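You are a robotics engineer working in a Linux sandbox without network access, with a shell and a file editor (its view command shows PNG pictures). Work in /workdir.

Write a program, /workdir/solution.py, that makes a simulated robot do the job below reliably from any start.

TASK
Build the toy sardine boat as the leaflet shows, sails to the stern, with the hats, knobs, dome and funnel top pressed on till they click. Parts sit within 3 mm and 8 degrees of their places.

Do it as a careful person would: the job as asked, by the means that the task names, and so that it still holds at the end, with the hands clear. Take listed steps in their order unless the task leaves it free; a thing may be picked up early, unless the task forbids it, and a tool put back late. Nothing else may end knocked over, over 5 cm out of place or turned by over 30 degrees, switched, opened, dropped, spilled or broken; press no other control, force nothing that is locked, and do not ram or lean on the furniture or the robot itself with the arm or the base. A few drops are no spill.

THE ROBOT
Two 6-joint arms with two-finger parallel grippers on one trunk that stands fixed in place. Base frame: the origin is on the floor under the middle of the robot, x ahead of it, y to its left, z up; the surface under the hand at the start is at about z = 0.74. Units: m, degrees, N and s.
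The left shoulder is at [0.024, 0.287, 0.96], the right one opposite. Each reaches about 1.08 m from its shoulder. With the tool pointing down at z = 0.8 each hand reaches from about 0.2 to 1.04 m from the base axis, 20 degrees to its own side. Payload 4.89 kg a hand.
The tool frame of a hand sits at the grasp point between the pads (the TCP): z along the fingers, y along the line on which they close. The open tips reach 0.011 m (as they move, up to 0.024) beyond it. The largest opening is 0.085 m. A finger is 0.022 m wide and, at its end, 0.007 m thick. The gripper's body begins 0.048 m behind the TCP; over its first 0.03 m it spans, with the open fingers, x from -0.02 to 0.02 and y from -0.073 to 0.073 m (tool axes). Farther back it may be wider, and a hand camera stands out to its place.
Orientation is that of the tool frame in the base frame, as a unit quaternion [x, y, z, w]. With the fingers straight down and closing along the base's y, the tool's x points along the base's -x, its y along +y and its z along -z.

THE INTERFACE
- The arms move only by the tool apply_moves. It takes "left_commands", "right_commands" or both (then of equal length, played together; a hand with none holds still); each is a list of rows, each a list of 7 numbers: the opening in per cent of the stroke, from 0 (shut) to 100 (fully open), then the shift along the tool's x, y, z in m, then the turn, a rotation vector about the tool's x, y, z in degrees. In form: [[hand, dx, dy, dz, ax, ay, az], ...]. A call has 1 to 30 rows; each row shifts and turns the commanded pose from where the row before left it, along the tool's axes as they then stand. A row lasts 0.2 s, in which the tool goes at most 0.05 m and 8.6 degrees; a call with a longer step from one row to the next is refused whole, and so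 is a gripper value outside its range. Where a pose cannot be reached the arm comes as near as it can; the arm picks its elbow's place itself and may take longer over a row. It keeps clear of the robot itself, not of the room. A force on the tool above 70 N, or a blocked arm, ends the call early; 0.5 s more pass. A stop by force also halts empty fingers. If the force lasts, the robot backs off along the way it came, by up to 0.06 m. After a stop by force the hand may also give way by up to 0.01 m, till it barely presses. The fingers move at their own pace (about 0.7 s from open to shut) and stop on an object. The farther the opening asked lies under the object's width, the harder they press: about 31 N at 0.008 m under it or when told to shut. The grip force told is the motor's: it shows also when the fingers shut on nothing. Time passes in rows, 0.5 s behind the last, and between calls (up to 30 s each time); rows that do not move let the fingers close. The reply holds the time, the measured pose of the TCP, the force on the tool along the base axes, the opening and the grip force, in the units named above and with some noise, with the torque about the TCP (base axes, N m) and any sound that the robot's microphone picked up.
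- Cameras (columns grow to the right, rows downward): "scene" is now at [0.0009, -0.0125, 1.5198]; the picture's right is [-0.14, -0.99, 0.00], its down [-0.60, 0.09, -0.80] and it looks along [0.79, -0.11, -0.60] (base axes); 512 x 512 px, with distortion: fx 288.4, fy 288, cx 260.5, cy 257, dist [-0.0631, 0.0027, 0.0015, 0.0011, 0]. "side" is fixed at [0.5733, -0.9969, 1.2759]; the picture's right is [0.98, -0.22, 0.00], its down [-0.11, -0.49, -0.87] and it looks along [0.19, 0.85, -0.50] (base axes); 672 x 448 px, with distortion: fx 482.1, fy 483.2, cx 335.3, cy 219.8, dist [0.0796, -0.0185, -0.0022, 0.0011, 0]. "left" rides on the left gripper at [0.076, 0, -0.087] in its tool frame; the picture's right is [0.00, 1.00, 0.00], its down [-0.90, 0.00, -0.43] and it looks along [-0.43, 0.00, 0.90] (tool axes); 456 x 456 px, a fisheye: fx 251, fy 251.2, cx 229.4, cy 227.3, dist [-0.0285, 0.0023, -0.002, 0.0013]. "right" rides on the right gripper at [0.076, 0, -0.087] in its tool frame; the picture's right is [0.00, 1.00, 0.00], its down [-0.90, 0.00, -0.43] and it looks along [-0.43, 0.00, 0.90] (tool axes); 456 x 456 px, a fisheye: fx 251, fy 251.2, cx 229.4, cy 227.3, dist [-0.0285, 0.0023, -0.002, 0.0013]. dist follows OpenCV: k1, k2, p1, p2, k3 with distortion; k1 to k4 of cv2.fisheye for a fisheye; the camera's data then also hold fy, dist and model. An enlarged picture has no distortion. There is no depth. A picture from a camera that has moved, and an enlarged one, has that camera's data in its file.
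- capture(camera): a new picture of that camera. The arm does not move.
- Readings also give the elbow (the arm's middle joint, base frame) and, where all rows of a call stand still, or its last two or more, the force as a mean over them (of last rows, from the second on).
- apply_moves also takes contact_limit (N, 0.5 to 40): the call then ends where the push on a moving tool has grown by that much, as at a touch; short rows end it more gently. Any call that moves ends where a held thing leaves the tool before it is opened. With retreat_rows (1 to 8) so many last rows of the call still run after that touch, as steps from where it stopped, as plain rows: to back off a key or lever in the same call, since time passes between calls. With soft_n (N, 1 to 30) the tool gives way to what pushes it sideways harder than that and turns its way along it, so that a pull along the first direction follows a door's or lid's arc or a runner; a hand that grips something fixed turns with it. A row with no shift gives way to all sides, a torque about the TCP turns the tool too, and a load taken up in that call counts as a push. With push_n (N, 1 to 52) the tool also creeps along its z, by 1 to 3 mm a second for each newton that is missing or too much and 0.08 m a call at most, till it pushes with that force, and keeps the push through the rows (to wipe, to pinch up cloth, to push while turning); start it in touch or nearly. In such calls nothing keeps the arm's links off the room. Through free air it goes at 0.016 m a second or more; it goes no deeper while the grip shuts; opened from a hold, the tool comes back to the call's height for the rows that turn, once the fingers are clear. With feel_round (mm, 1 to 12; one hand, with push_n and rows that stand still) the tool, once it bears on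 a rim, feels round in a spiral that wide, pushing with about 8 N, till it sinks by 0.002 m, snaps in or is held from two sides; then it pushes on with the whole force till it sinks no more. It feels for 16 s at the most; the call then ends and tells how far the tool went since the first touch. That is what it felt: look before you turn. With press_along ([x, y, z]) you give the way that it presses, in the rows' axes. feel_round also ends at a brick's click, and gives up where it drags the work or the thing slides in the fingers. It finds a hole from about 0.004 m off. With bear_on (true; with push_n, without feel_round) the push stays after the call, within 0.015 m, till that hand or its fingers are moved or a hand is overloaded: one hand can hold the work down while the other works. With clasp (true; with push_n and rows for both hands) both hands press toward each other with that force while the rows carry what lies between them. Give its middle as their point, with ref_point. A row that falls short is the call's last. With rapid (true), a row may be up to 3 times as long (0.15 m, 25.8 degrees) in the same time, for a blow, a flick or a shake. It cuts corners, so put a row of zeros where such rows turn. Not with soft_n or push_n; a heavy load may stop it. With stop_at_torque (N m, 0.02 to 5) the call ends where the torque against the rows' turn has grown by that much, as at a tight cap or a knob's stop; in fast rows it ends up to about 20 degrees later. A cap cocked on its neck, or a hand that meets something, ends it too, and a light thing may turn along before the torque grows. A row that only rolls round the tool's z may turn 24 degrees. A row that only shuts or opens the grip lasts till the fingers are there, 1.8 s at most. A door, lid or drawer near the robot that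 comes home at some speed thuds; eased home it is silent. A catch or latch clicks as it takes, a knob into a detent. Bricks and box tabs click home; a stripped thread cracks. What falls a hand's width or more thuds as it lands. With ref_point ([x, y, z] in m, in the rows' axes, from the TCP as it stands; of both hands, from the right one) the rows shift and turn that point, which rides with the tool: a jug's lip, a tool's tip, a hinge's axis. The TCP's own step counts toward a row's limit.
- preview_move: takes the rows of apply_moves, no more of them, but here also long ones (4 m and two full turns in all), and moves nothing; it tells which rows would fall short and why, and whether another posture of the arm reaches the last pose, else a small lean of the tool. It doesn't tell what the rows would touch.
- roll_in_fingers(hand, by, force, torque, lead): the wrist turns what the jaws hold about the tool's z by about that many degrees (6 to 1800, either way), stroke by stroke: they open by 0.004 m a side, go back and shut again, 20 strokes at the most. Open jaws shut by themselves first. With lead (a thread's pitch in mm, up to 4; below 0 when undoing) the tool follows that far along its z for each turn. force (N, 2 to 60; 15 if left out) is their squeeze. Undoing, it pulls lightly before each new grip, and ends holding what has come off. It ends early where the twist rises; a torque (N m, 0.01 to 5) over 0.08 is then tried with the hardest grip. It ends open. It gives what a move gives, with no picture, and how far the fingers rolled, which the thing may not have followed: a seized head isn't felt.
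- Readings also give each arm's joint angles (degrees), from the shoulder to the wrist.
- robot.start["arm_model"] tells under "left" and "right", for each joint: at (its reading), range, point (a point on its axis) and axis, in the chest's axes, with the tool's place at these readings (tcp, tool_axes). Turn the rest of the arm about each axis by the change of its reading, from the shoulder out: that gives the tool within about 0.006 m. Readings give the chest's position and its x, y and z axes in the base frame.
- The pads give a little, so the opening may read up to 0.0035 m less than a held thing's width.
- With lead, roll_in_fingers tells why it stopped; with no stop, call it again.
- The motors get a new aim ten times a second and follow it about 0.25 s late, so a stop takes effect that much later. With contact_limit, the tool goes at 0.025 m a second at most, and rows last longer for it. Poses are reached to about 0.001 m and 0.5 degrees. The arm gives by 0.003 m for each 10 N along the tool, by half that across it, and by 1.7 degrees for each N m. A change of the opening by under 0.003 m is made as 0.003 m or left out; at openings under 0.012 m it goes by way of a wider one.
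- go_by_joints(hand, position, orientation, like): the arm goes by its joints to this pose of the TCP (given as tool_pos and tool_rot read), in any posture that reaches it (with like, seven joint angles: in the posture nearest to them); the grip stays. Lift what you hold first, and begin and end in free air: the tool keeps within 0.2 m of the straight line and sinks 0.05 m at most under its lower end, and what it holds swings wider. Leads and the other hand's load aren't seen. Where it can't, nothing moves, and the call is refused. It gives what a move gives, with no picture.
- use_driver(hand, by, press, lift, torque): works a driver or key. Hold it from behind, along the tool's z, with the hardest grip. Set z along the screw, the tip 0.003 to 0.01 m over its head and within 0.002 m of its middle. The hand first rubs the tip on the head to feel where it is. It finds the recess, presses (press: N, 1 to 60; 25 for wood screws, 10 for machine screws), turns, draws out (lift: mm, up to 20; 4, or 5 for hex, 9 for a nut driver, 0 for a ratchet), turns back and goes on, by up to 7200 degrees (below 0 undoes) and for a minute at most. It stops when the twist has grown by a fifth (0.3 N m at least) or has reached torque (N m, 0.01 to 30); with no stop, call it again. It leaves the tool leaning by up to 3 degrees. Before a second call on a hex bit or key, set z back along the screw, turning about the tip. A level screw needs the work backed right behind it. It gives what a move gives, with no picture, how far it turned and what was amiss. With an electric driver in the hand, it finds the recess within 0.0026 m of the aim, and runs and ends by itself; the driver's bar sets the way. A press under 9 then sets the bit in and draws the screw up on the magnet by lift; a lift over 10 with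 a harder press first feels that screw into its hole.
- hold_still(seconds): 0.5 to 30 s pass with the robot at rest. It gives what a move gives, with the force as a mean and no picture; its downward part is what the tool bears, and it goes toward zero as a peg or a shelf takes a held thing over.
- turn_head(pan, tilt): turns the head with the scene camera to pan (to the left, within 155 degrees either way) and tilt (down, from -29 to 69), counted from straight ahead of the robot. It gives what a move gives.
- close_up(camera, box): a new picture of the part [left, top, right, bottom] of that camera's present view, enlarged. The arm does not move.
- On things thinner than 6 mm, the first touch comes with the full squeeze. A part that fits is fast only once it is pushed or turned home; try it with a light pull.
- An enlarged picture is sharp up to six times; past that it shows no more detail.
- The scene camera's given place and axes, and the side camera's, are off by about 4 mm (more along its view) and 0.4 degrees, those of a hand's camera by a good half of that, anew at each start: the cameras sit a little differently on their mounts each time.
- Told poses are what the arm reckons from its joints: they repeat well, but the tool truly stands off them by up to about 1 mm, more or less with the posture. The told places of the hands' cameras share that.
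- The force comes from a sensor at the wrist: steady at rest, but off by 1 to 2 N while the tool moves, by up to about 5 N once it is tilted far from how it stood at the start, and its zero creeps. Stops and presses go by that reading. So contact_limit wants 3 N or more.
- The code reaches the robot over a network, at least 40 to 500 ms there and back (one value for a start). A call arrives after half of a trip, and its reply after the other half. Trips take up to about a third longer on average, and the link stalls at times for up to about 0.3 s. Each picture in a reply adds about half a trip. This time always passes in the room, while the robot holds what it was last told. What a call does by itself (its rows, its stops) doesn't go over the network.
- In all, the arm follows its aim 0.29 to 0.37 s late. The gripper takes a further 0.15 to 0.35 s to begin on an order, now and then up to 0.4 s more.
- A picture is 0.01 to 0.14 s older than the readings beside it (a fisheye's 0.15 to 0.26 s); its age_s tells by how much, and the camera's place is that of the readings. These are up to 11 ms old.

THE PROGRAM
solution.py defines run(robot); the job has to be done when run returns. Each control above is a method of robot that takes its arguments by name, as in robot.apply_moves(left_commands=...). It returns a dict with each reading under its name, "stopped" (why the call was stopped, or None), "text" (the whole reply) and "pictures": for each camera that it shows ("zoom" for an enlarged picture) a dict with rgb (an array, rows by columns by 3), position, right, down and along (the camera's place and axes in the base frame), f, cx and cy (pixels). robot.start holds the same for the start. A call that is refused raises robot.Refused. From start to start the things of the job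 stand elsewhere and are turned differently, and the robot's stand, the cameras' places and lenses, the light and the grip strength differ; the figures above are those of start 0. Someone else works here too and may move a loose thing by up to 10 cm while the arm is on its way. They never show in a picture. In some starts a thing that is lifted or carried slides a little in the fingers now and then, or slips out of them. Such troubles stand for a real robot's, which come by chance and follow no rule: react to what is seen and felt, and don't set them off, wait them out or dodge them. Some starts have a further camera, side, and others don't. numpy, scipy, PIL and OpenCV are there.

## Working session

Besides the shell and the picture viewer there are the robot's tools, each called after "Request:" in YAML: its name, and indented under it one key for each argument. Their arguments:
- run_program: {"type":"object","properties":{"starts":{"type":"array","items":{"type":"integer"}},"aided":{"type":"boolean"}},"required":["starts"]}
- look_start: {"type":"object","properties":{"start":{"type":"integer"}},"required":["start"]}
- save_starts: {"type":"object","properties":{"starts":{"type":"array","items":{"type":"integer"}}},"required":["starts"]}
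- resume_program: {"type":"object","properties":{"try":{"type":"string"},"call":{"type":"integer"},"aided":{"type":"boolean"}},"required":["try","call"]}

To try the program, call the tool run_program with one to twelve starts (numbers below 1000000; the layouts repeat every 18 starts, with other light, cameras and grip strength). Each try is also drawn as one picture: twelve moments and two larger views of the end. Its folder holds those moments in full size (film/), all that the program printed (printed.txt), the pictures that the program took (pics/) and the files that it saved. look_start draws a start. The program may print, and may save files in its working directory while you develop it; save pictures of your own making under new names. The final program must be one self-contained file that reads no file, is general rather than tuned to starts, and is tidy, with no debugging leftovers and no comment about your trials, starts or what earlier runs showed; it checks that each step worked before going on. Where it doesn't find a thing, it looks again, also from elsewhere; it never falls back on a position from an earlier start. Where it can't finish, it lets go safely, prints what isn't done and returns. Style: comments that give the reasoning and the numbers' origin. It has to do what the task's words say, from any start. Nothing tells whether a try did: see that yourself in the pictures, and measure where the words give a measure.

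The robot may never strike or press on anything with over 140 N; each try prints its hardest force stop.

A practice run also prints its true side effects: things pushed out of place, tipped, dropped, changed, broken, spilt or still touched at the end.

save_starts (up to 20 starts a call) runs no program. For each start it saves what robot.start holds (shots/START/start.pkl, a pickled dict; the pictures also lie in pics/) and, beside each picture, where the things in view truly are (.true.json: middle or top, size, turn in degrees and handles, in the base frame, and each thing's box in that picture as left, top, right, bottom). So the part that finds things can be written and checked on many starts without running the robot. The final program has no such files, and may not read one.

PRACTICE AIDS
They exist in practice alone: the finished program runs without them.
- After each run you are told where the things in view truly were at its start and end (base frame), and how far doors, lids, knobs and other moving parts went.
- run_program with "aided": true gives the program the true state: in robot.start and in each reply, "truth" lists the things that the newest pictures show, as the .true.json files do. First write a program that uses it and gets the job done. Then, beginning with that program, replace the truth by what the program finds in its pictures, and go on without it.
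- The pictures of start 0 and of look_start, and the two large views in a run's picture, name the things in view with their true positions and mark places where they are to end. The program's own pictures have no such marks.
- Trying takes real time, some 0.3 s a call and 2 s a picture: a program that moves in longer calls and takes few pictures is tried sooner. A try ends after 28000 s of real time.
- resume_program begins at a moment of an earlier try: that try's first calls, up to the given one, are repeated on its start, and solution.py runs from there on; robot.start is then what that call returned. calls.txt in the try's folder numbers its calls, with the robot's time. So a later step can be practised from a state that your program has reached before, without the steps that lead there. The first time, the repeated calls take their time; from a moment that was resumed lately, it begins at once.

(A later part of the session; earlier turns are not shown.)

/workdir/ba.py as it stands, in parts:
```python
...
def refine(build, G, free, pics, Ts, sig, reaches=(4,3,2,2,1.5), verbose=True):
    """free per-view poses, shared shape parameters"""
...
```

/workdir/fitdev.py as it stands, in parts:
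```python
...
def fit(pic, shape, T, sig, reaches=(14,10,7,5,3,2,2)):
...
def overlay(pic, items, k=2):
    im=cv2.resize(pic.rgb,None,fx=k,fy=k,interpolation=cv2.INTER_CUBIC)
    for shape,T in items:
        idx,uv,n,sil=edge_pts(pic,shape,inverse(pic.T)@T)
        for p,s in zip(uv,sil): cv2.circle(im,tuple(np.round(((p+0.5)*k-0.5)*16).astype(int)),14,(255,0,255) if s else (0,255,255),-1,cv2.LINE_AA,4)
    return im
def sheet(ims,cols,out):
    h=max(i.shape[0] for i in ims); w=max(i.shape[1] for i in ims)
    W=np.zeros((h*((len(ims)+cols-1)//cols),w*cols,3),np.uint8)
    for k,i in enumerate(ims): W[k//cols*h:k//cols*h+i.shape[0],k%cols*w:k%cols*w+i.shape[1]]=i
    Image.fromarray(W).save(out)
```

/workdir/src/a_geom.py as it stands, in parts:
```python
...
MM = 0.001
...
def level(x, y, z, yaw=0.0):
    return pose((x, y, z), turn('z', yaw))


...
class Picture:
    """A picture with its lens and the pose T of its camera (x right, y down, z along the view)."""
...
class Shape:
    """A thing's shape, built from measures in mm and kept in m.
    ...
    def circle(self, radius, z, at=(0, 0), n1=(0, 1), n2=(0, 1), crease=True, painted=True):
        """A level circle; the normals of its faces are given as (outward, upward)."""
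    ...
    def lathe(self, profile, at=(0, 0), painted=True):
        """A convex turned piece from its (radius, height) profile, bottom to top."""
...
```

```bash
cd /workdir && head -60 summ.txt; cat mont.py; ls shots/0 runs/011_start0; cat shots/0/pics/*scene.true.json | head -60
```

```text
=== start 0 [0.5772, 0.1411, 1.065] [0.0, 1.0, 0.0, 0.0] [0.6064, -0.3793, 1.0693] [0.001, 1.0, -0.001, 0.0] [0.0001, 0.0, 0.9598] [1.0, -0.0004, 0.0] [-8.2, 37.1] ['scene', 'right', 'left', 'side'] [('scene', (512, 512), 288.4), ('right', (456, 456), 251.0), ('left', (456, 456), 251.0), ('side', (448, 672), 482.1)]
    boat hull [0.863, -0.107, 0.805] [0.4, 0.124, 0.13] 82.0 0 [0.74, 0.87]
    boat cabin [0.729, 0.347, 0.752] [0.072, 0.054, 0.024] -113.0 0 [0.74, 0.764]
    boat wheelhouse [0.661, 0.097, 0.751] [0.064, 0.048, 0.022] 71.0 0 [0.74, 0.762]
    wheelhouse roof [0.894, 0.432, 0.744] [0.076, 0.056, 0.008] 19.0 0 [0.74, 0.748]
    boat funnel [0.998, 0.005, 0.753] [0.022, 0.022, 0.026] 25.0 0 [0.74, 0.766]
    red boat lamp [0.711, -0.015, 0.749] [0.015, 0.015, 0.019] -17.0 0 [0.74, 0.759]
    green boat lamp [0.69, -0.321, 0.749] [0.015, 0.015, 0.019] 142.0 0 [0.74, 0.759]
    boat lifebuoy [0.68, -0.27, 0.744] [0.033, 0.033, 0.009] -89.0 0 [0.74, 0.749]
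    sardine block [0.738, -0.147, 0.749] [0.03, 0.05, 0.019] -7.0 0 [0.74, 0.759]
    sardine block [0.717, -0.418, 0.749] [0.03, 0.05, 0.019] 18.0 0 [0.74, 0.759]
    toy skipper [0.654, -0.565, 0.764] [0.021, 0.021, 0.048] 73.0 0 [0.74, 0.788]
    toy deckhand [0.866, -0.541, 0.764] [0.021, 0.021, 0.048] 128.0 0 [0.74, 0.788]
    main sail [0.866, -0.419, 0.844] [0.113, 0.012, 0.187] 171.0 2 [0.749, 0.939]
    mizzen sail [0.896, 0.172, 0.82] [0.063, 0.012, 0.137] 180.0 1 [0.751, 0.889]
    funnel top [0.744, 0.068, 0.746] [0.024, 0.024, 0.012] 173.0 0 [0.74, 0.751]
    radar dome [0.706, -0.065, 0.751] [0.019, 0.019, 0.022] -72.0 0 [0.74, 0.761]
=== start 1 [0.5441, 0.1353, 1.0514] [0.0, 1.0, 0.0, 0.0] [0.5287, -0.2745, 1.1126] [0.0, 1.0, 0.0, 0.0] [0.0001, -0.0001, 0.9599] [1.0, -0.0004, 0.0] [-1.8, 50.2] ['scene', 'right', 'left', 'side'] [('scene', (512, 512), 253.3), ('right', (456, 456), 251.0), ('left', (456, 456), 251.0), ('side', (448, 672), 485.5)]
    boat hull [0.925, -0.091, 0.805] [0.4, 0.124, 0.13] -83.0 0 [0.74, 0.87]
    boat cabin [0.708, 0.332, 0.752] [0.072, 0.054, 0.024] 102.0 0 [0.74, 0.764]
    boat wheelhouse [0.921, 0.407, 0.751] [0.064, 0.048, 0.022] -106.0 0 [0.74, 0.762]
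    wheelhouse roof [0.722, 0.124, 0.744] [0.076, 0.056, 0.008] 42.0 0 [0.74, 0.748]
    boat funnel [0.777, 0.364, 0.753] [0.022, 0.022, 0.026] -176.0 0 [0.74, 0.766]
    red boat lamp [0.988, 0.199, 0.749] [0.015, 0.015, 0.019] 94.0 0 [0.74, 0.759]
    green boat lamp [0.689, -0.168, 0.749] [0.015, 0.015, 0.019] 4.0 0 [0.74, 0.759]
    boat lifebuoy [0.746, -0.251, 0.744] [0.033, 0.033, 0.009] 68.0 0 [0.74, 0.749]
    sardine block [0.746, -0.022, 0.749] [0.03, 0.05, 0.019] 101.0 0 [0.74, 0.759]
    sardine block [0.644, -0.263, 0.749] [0.03, 0.05, 0.019] 85.0 0 [0.74, 0.759]
    toy skipper [0.855, -0.557, 0.764] [0.021, 0.021, 0.048] 147.0 0 [0.74, 0.788]
    toy deckhand [0.675, -0.551, 0.764] [0.021, 0.021, 0.048] 44.0 0 [0.74, 0.788]
    main sail [0.805, -0.368, 0.844] [0.113, 0.012, 0.187] -161.0 2 [0.749, 0.939]
    mizzen sail [0.856, 0.271, 0.82] [0.063, 0.012, 0.137] 172.0 1 [0.751, 0.889]
    funnel top [0.718, 0.416, 0.746] [0.024, 0.024, 0.012] -116.0 0 [0.74, 0.751]
    radar dome [0.793, 0.199, 0.751] [0.019, 0.019, 0.022] -70.0 0 [0.74, 0.761]
=== start 2 [0.5162, 0.2926, 1.0873] [0.0, 1.0, 0.0, 0.0] [0.5331, -0.1705, 1.1019] [-0.001, 1.0, 0.0, 0.0] [-0.0001, 0.0001, 0.9601] [1.0, -0.0004, 0.0] [12.8, 34.7] ['scene', 'right', 'left', 'side'] [('scene', (512, 512), 290.0), ('right', (456, 456), 251.0), ('left', (456, 456), 251.0), ('side', (448, 672), 477.2)]
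    boat hull [0.905, 0.232, 0.805] [0.4, 0.124, 0.13] 92.0 0 [0.74, 0.87]
    boat cabin [0.674, 0.704, 0.752] [0.072, 0.054, 0.024] 74.0 0 [0.74, 0.764]
    boat wheelhouse [0.983, 0.598, 0.751] [0.064, 0.048, 0.022] -141.0 0 [0.74, 0.762]
    wheelhouse roof [0.788, 0.605, 0.744] [0.076, 0.056, 0.008] 21.0 0 [0.74, 0.748]
    boat funnel [0.751, 0.201, 0.753] [0.022, 0.022, 0.026] -106.0 0 [0.74, 0.766]
    red boat lamp [0.762, 0.51, 0.749] [0.015, 0.015, 0.019] 144.0 0 [0.74, 0.759]
    green boat lamp [0.71, 0.035, 0.749] [0.015, 0.015, 0.019] 115.0 0 [0.74, 0.759]
    boat lifebuoy [0.736, 0.415, 0.744] [0.033, 0.033, 0.009] 64.0 0 [0.74, 0.749]
    sardine block [0.974, -0.088, 0.749] [0.03, 0.05, 0.019] -83.0 0 [0.74, 0.759]
    sardine block [0.774, 0.283, 0.749] [0.03, 0.05, 0.019] 12.0 0 [0.74, 0.759]
    toy skipper [0.673, -0.02, 0.764] [0.021, 0.021, 0.048] -117.0 0 [0.74, 0.788]
    toy deckhand [1.005, -0.013, 0.764] [0.021, 0.021, 0.048] 160.0 0 [0.74, 0.788]
    main sail [0.864, -0.107, 0.844] [0.113, 0.012, 0.187] 175.0 2 [0.749, 0.939]
    mizzen sail [0.863, 0.493, 0.82] [0.063, 0.012, 0.137] 176.0 1 [0.751, 0.889]
    funnel top [0.654, 0.491, 0.746] [0.024, 0.024, 0.012] -120.0 0 [0.74, 0.751]
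    radar dome [0.746, 0.153, 0.751] [0.019, 0.019, 0.022] 20.0 0 [0.74, 0.761]
=== start 3 [0.5298, 0.1834, 1.0614] [0.001, 1.0, 0.0, 0.0] [0.6368, -0.3784, 1.0823] [0.0, 1.0, -0.001, 0.001] [-0.0, -0.0001, 0.96] [1.0, -0.0004, 0.0] [4.2, 52.0] ['scene', 'right', 'left', 'side'] [('scene', (512, 512), 247.2), ('right', (456, 456), 251.0), ('left', (456, 456), 251.0), ('side', (448, 672), 545.8)]
    boat hull [0.888, 0.025, 0.805] [0.4, 0.124, 0.13] -89.0 0 [0.74, 0.87]
    boat cabin [0.707, 0.128, 0.752] [0.072, 0.054, 0.024] 107.0 0 [0.74, 0.764]
    boat wheelhouse [1.009, 0.388, 0.751] [0.064, 0.048, 0.022] 171.0 0 [0.74, 0.762]
    wheelhouse roof [0.873, 0.449, 0.744] [0.076, 0.056, 0.008] -142.0 0 [0.74, 0.748]
    boat funnel [0.757, 0.265, 0.753] [0.022, 0.022, 0.026] 158.0 0 [0.74, 0.766]
    red boat lamp [0.675, -0.049, 0.749] [0.015, 0.015, 0.019] -149.0 0 [0.74, 0.759]
    green boat lamp [0.741, -0.301, 0.749] [0.015, 0.015, 0.019] -166.0 0 [0.74, 0.759]
    boat lifebuoy [0.724, -0.093, 0.744] [0.033, 0.033, 0.009] -25.0 0 [0.74, 0.749]
import sys
from PIL import Image, ImageDraw
import os
def mont(files, out, cols=3, size=None, label=True):
    ims=[Image.open(f).convert('RGB') for f in files]
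    if size: ims=[i.resize((size,int(size*i.height/i.width)),Image.LANCZOS) for i in ims]
    w=max(i.width for i in ims); h=max(i.height for i in ims)
    W=Image.new('RGB',(w*cols,h*((len(ims)+cols-1)//cols)))
    for k,i in enumerate(ims):
        if label: ImageDraw.Draw(i).text((2,2),os.path.basename(files[k])[:-4],fill=(255,0,255))
        W.paste(i,((k%cols)*w,(k//cols)*h))
    W.save(out)
if __name__=='__main__':
    mont(sys.argv[4:], sys.argv[1], int(sys.argv[2]), int(sys.argv[3]) or None)
runs/011_start0:
calls.txt
film
film.png
log.pkl
pics
printed.txt
solution.py

shots/0:
pics
start.pkl
{"time_s": 0.0, "things": [{"name": "boat hull", "centre": [0.863, -0.107, 0.805], "size": [0.4, 0.124, 0.13], "yaw": 82.0, "tilt": 0, "foot_top_z": [0.74, 0.87], "box": [202, 254, 306, 289]}, {"name": "boat cabin", "centre": [0.729, 0.347, 0.752], "size": [0.072, 0.054, 0.024], "yaw": -113.0, "tilt": 0, "foot_top_z": [0.74, 0.764], "box": [116, 306, 144, 326]}, {"name": "boat wheelhouse", "centre": [0.661, 0.097, 0.751], "size": [0.064, 0.048, 0.022], "yaw": 71.0, "tilt": 0, "foot_top_z": [0.74, 0.762], "box": [190, 315, 213, 333]}, {"name": "wheelhouse roof", "centre": [0.894, 0.432, 0.744], "size": [0.076, 0.056, 0.008], "yaw": 19.0, "tilt": 0, "foot_top_z": [0.74, 0.748], "box": [109, 279, 127, 296]}, {"name": "boat funnel", "centre": [0.998, 0.005, 0.753], "size": [0.022, 0.022, 0.026], "yaw": 25.0, "tilt": 0, "foot_top_z": [0.74, 0.766], "box": [221, 256, 227, 265]}, {"name": "red boat lamp", "centre": [0.711, -0.015, 0.749], "size": [0.015, 0.015, 0.019], "yaw": -17.0, "tilt": 0, "foot_top_z": [0.74, 0.759]}, {"name": "green boat lamp", "centre": [0.69, -0.321, 0.749], "size": [0.015, 0.015, 0.019], "yaw": 142.0, "tilt": 0, "foot_top_z": [0.74, 0.759]}, {"name": "boat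 lifebuoy", "centre": [0.68, -0.27, 0.744], "size": [0.033, 0.033, 0.009], "yaw": -89.0, "tilt": 0, "foot_top_z": [0.74, 0.749], "box": [301, 305, 310, 314]}, {"name": "sardine block", "centre": [0.738, -0.147, 0.749], "size": [0.03, 0.05, 0.019], "yaw": -7.0, "tilt": 0, "foot_top_z": [0.74, 0.759], "box": [261, 295, 276, 305]}, {"name": "sardine block", "centre": [0.717, -0.418, 0.749], "size": [0.03, 0.05, 0.019], "yaw": 18.0, "tilt": 0, "foot_top_z": [0.74, 0.759], "box": [333, 291, 349, 303]}, {"name": "toy skipper", "centre": [0.654, -0.565, 0.764], "size": [0.021, 0.021, 0.048], "yaw": 73.0, "tilt": 0, "foot_top_z": [0.74, 0.788], "box": [382, 297, 390, 309]}, {"name": "toy deckhand", "centre": [0.866, -0.541, 0.764], "size": [0.021, 0.021, 0.048], "yaw": 128.0, "tilt": 0, "foot_top_z": [0.74, 0.788], "box": [353, 261, 360, 272]}, {"name": "main sail", "centre": [0.866, -0.419, 0.844], "size": [0.113, 0.012, 0.187], "yaw": 171.0, "tilt": 2, "foot_top_z": [0.749, 0.939], "box": [328, 237, 339, 277]}, {"name": "mizzen sail", "centre": [0.896, 0.172, 0.82], "size": [0.063, 0.012, 0.137], "yaw": 180.0, "tilt": 1, "foot_top_z": [0.751, 0.889], "box": [176, 257, 184, 281]}, {"name": "funnel top", "centre": [0.744, 0.068, 0.746], "size": [0.024, 0.024, 0.012], "yaw": 173.0, "tilt": 0, "foot_top_z": [0.74, 0.751], "box": [206, 302, 214, 309]}, {"name": "radar dome", "centre": [0.706, -0.065, 0.751], "size": [0.019, 0.019, 0.022], "yaw": -72.0, "tilt": 0, "foot_top_z": [0.74, 0.761], "box": [245, 306, 250, 313]}]}
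```

View /workdir/start0/pics/000_scene.png

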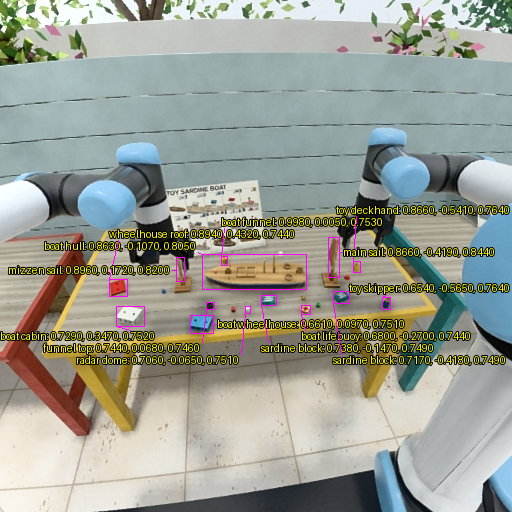

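View /workdir/v/c.png

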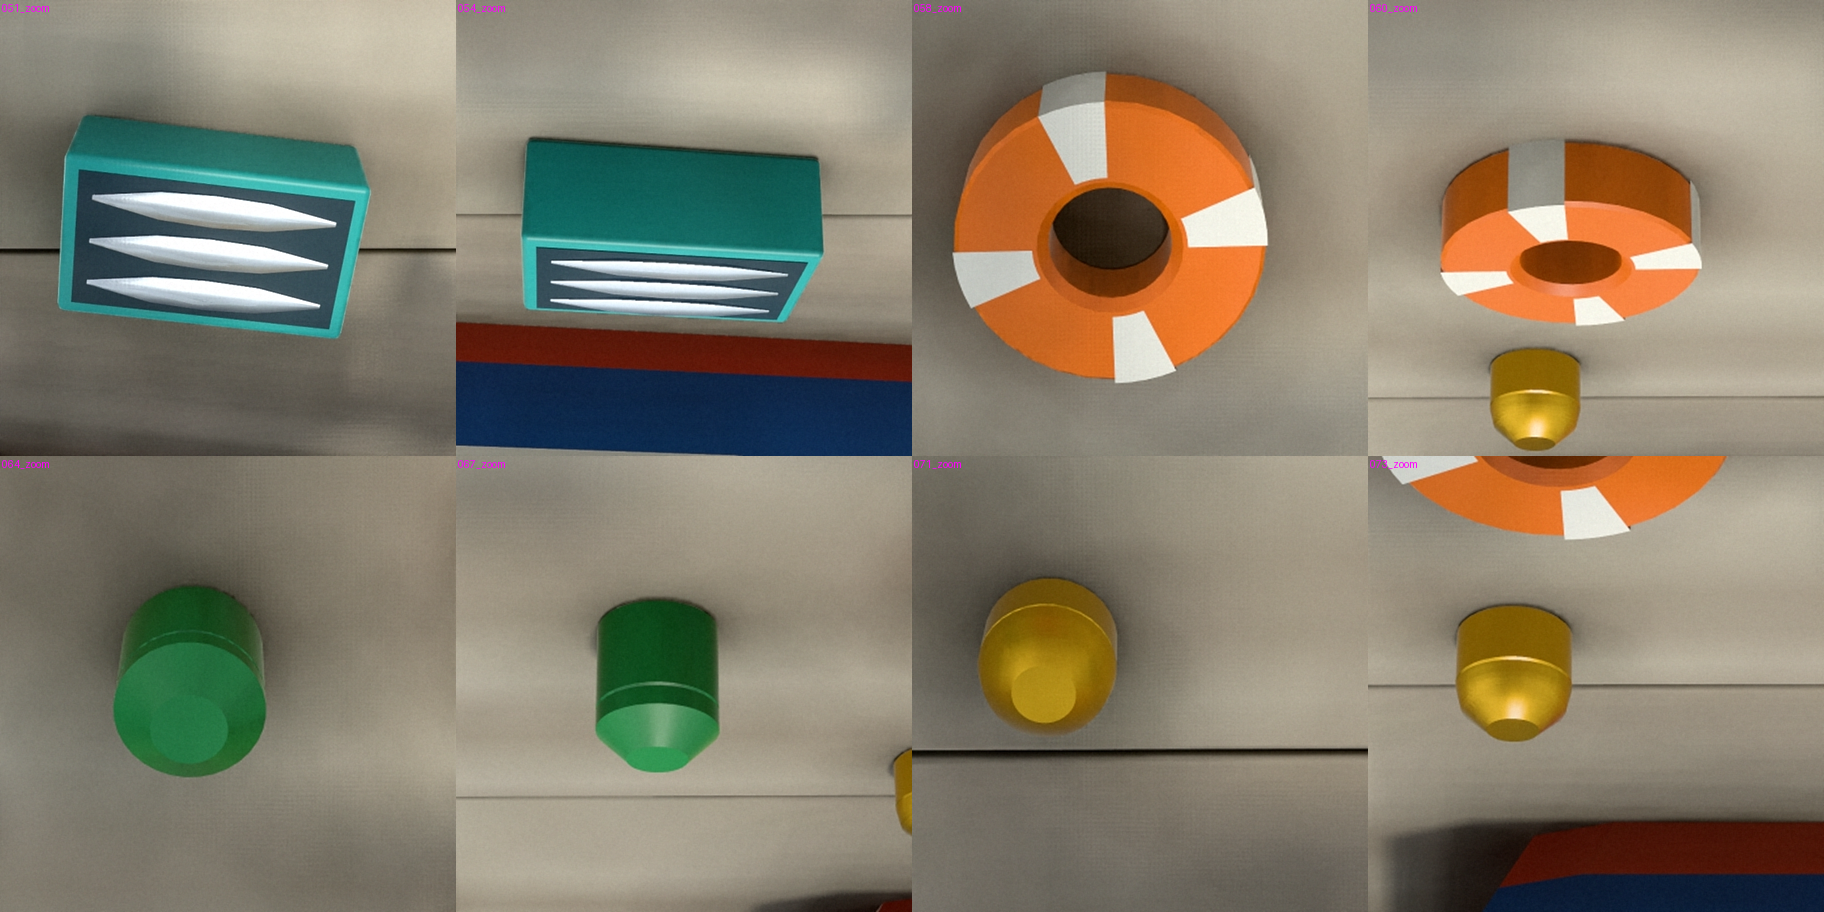

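View /workdir/v/d.png

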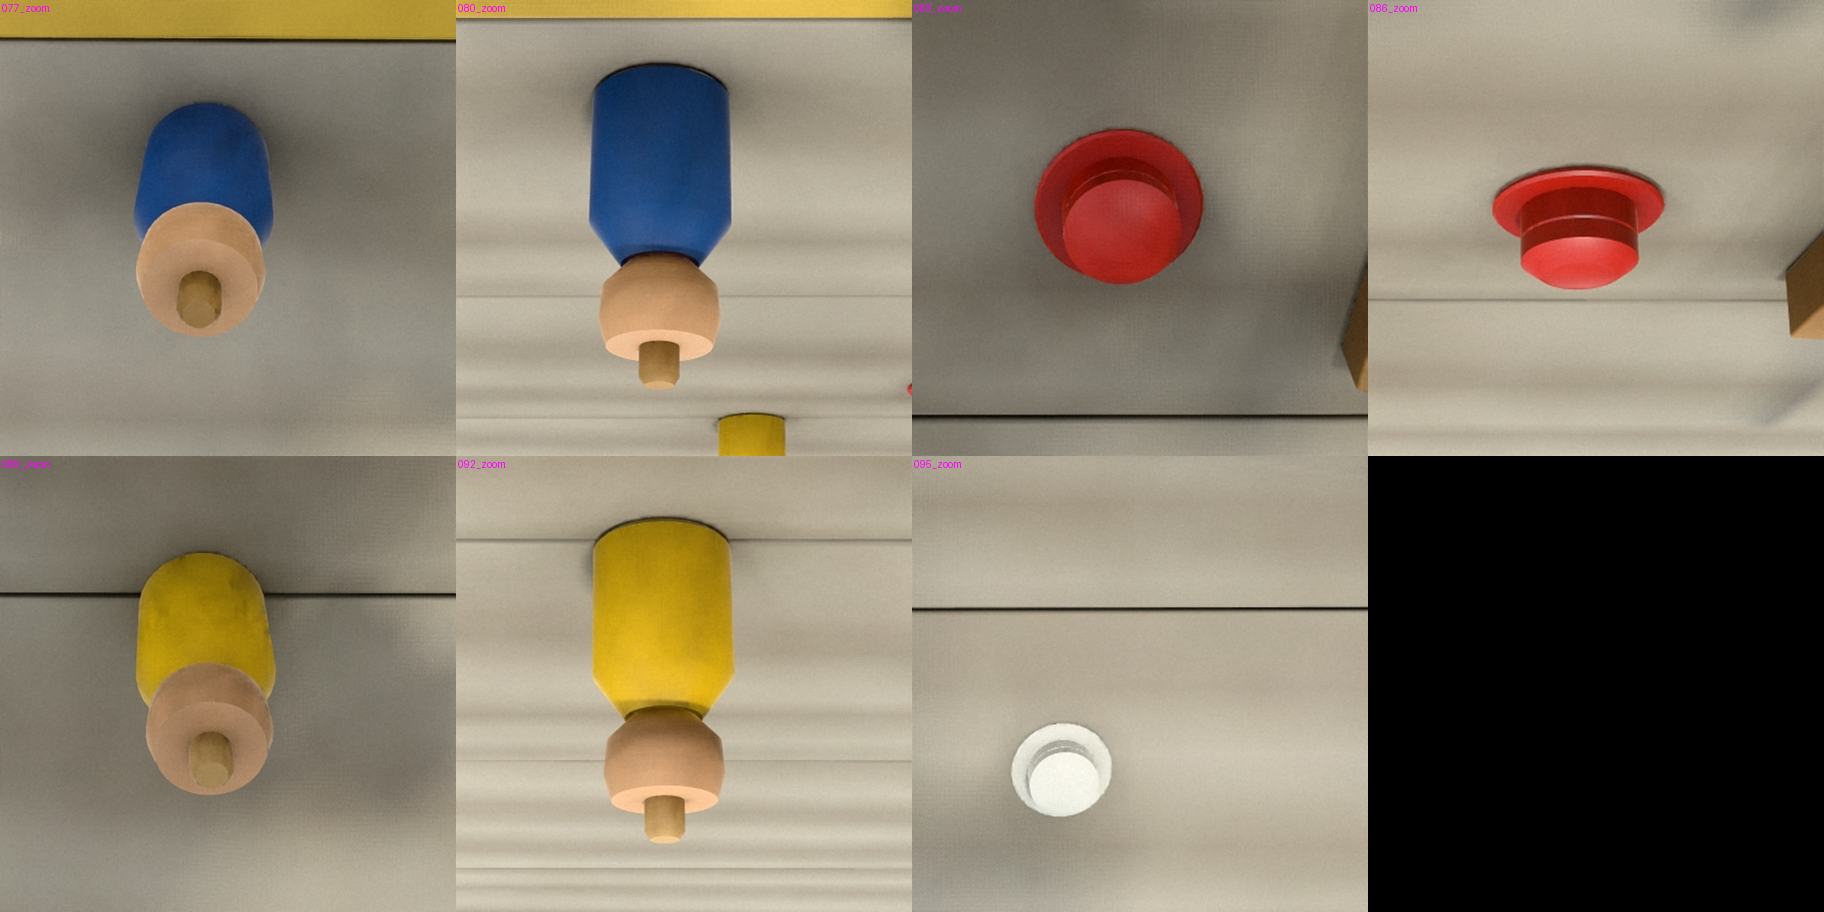

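```bash
cd /workdir && ls runs/004_start0/pics | grep zoom.png | tr '\n' ' '; python3 mont.py v/a.png 4 400 $(ls runs/004_start0/pics/*zoom.png | head -15); cat runs/004_start0/pics/$(ls runs/004_start0/pics | grep zoom.json | head -1)
```

```text
002_zoom.png 005_zoom.png 009_zoom.png 011_zoom.png 015_zoom.png 018_zoom.png 022_zoom.png 024_zoom.png 028_zoom.png 031_zoom.png 035_zoom.png 037_zoom.png 041_zoom.png 044_zoom.png 047_zoom.png 051_zoom.png 054_zoom.png 058_zoom.png 060_zoom.png 064_zoom.png 067_zoom.png 071_zoom.png 073_zoom.png 077_zoom.png 080_zoom.png 083_zoom.png 086_zoom.png 089_zoom.png 092_zoom.png 095_zoom.png {"position": [0.653, 0.3483, 0.8969], "right": [-0.0002, 1.0, 0.0011], "down": [0.902, -0.0003, 0.4317], "along": [0.4317, 0.0011, -0.902], "f": 614.5, "cx": 236.2, "cy": 202.3, "age_s": 0.186}
```

View /workdir/v/a.png

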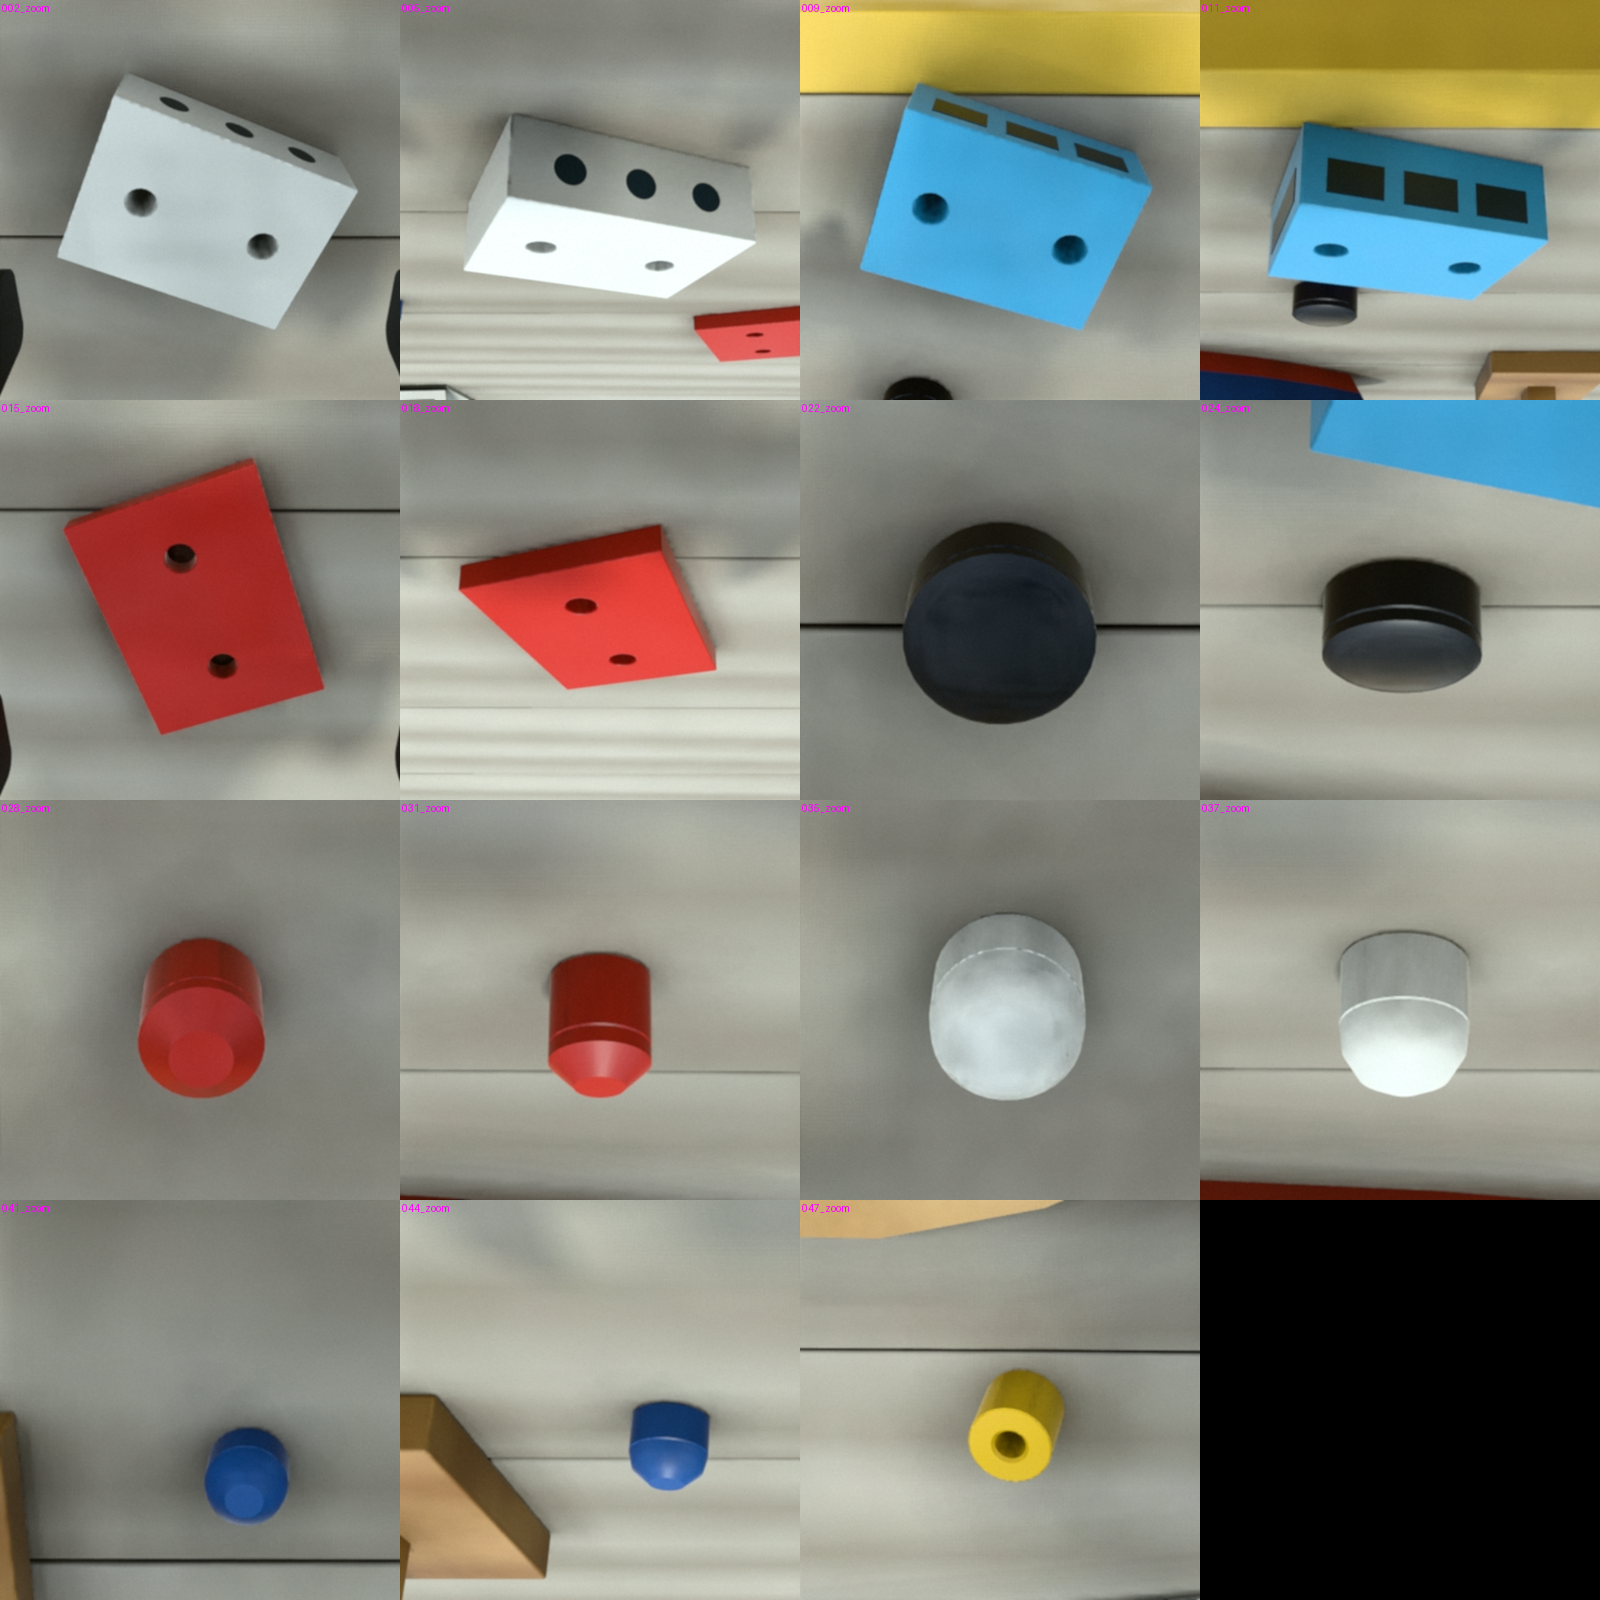

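```bash
cd /workdir && cat > prof.py <<'EOF'
from ba import *
import json
def load(n,run='004_start0'):
    d=json.load(open(f'runs/{run}/pics/{n:03d}_zoom.json')); d['rgb']=np.array(Image.open(f'runs/{run}/pics/{n:03d}_zoom.png').convert('RGB')); return Picture(d)
def L(*pieces,circ=()):
    def b(G):
        s=Shape(0.7); v=lambda a: G[a] if isinstance(a,str) else a
        for p in pieces: s.lathe([(v(r),v(z)) for r,z in p])
        for r,z in circ: s.circle(v(r),v(z))
        return s
    return b
J={
'ftop':(L([(12,0),(12,'a'),('r','h')]),dict(a=10,r=9,h=11.5),[22,24],(0.744,0.068)),
'rlamp':(L([(7.5,0),(7.5,'a'),('r','h')]),dict(a=14.5,r=3.6,h=19),[28,31],(0.711,-0.015)),
'glamp':(L([(7.5,0),(7.5,'a'),('r','h')]),dict(a=14.5,r=3.6,h=19),[64,67],(0.69,-0.321)),
'dome':(L([(9.5,0),(9.5,'a'),('r1','b'),('r2','c'),(0.8,'h')]),dict(a=11,r1=8.8,b=15.5,r2=5.7,c=19.7,h=21.5),[35,37],(0.706,-0.065)),
'yknob':(L([('R',0),('R','a'),('r1','b'),('r2','h')]),dict(R=7.3,a=8,r1=6.3,b=11.5,r2=3.2,h=14.5),[71,73],(0.735,-0.277)),
'bknob':(L([('R',0),('R','a'),('r1','b'),('r2','h')]),dict(R=7.3,a=8,r1=6.3,b=11.5,r2=3.2,h=14.5),[41,44],(0.843,0.245)),
'rhat':(L([('R',0),('R','t')],[('r','t'),('r','a'),('r2','h')]),dict(R=11.5,t=1.5,r=7.5,a=9,r2=4.5,h=11),[83,86],(0.822,-0.485)),
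'skip':(L([(10.5,0),(10.5,'a'),('n','b')],[('n','b'),('r1','c'),('r2','d'),('r3','e')],[('p','e'),('p','f'),('p2','h')]),dict(a=22,n=5.5,b=29,r1=8,c=32,r2=8.5,d=36,r3=7.8,e=41,p=2.9,f=47,p2=2.2,h=48),[77,80],(0.654,-0.565)),
'deck':(L([(10.5,0),(10.5,'a'),('n','b')],[('n','b'),('r1','c'),('r2','d'),('r3','e')],[('p','e'),('p','f'),('p2','h')]),dict(a=22,n=5.5,b=29,r1=8,c=32,r2=8.5,d=36,r3=7.8,e=41,p=2.9,f=47,p2=2.2,h=48),[89,92],(0.866,-0.541)),
'buoy':(L([(16.2,0),(16.2,'h')],circ=[('r','h'),('r2','g')]),dict(h=9,r=7.7,r2=6.4,g=7.7),[58,60],(0.68,-0.27)),
'funnel':(L([(11,0),(11,26)],circ=[('r',26),('r2',25)]),dict(r=5.5,r2=4.5),[47],(0.998,0.005)),
}
ims=[]
for k,(b,G,ns,xy) in J.items():
    pics=[load(n) for n in ns]; S=b(G); Ts=[]
    for p in pics:
        best=None
        for dx in (-4,0,4):
          for dy in (-4,0,4):
            T,o=fit(p,S,level(xy[0]+dx*MM,xy[1]+dy*MM,0.74),[6,6,1.5,.05,.05,.01],(30,20,14,10,7,5,3))
            q=np.mean(o['w']*(np.abs(o['r'])<1.5))
            if best is None or q>best[0]: best=q,T
        Ts.append(best[1])
    print(k,[ (T[:3,3]*1000).round(1) for T in Ts])
    G,Ts=refine(b,G,list(G),pics,Ts,[3,3,1.5,.15,.15,.01],(8,6,4,3,2,2),verbose=False)
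    print('   ',{a:round(float(v),2) for a,v in G.items()},[ (T[:3,3]*1000).round(1) for T in Ts])
    ims+=[overlay(p,[(b(G),T)],1)[50:410,50:410] for p,T in zip(pics,Ts)]
sheet(ims,6,'v/a.png')
EOF
time python3 prof.py
```

```text
ftop [array([745. ,  67.8, 743.7]), array([741.7,  67.7, 744.6])]
    {'a': 9.75, 'r': 12.01, 'h': 9.75} [array([744.9,  67.8, 744.2]), array([741.2,  67.7, 745.1])]
rlamp [array([711.2, -15.1, 745.4]), array([713.4, -15.3, 742.2])]
    {'a': 13.74, 'r': 3.77, 'h': 17.63} [array([710.1, -15.2, 748. ]), array([705.6, -14.9, 746.8])]
glamp [array([ 688.2, -324.6,  742. ]), array([ 681.5, -325.1,  743.8])]
    {'a': 13.77, 'r': 3.76, 'h': 17.6} [array([ 682.6, -324.9,  754.4]), array([ 675. , -325. ,  747.8])]
dome [array([705.5, -64.7, 745.3]), array([702. , -64.8, 744.8])]
    {'a': 10.67, 'r1': 9.03, 'b': 14.2, 'r2': 6.63, 'c': 18.36, 'h': 21.22} [array([704.6, -64.7, 747.4]), array([698.3, -64.8, 747. ])]
yknob [array([ 729.2, -280.7,  746. ]), array([ 730.8, -280.8,  740. ])]
    {'R': 7.5, 'a': 7.52, 'r1': 7.06, 'b': 9.98, 'r2': 3.4, 'h': 13.86} [array([ 730. , -280.8,  744.6]), array([ 728.8, -280.8,  741.4])]
bknob [array([844.8, 244.5, 740.7]), array([848.8, 243.5, 739.9])]
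    {'R': 7.38, 'a': 8.02, 'r1': 6.79, 'b': 10.49, 'r2': 3.39, 'h': 13.82} [array([845.3, 244.5, 739.8]), array([847. , 243.9, 741. ])]
rhat [array([ 821.8, -486.3,  740.5]), array([ 811.7, -487.7,  744.9])]
    {'R': 12.89, 't': 1.19, 'r': 8.85, 'a': 9.22, 'r2': 6.44, 'h': 11.21} [array([ 821.6, -487.7,  744.5]), array([ 820.6, -487.8,  741.3])]
skip [array([ 649.2, -569.3,  749.1]), array([ 644.2, -569.2,  744.4])]
    {'a': 20.7, 'n': 5.35, 'b': 28.08, 'r1': 8.44, 'c': 31.37, 'r2': 8.8, 'd': 36.2, 'r3': 7.65, 'e': 40.03, 'p': 2.85, 'f': 44.34, 'p2': 2.46, 'h': 47.01} [array([ 648.4, -569.3,  751.7]), array([ 641.3, -569.1,  746.3])]
deck [array([ 860.5, -545.1,  749.5]), array([ 855.6, -544.8,  744.5])]
    {'a': 20.83, 'n': 5.69, 'b': 27.64, 'r1': 8.43, 'c': 31.5, 'r2': 8.81, 'd': 36.15, 'r3': 7.64, 'e': 40.09, 'p': 2.88, 'f': 47.09, 'p2': 2.12, 'h': 47.77} [array([ 859.3, -545.2,  752.5]), array([ 852.3, -544.9,  746.4])]
buoy [array([ 673.9, -273.8,  750.3]), array([ 671.9, -274. ,  743. ])]
    {'h': 7.66, 'r': 7.77, 'r2': 6.39, 'g': 7.18} [array([ 673.6, -273.7,  752. ]), array([ 666. , -273.8,  747. ])]
funnel [array([998.2,   7.4, 745. ])]
    {'r': 4.11, 'r2': 4.5} [array([993.6,   8.9, 752.1])]
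real	0m8.648s
user	0m8.558s
sys	0m0.151s
```

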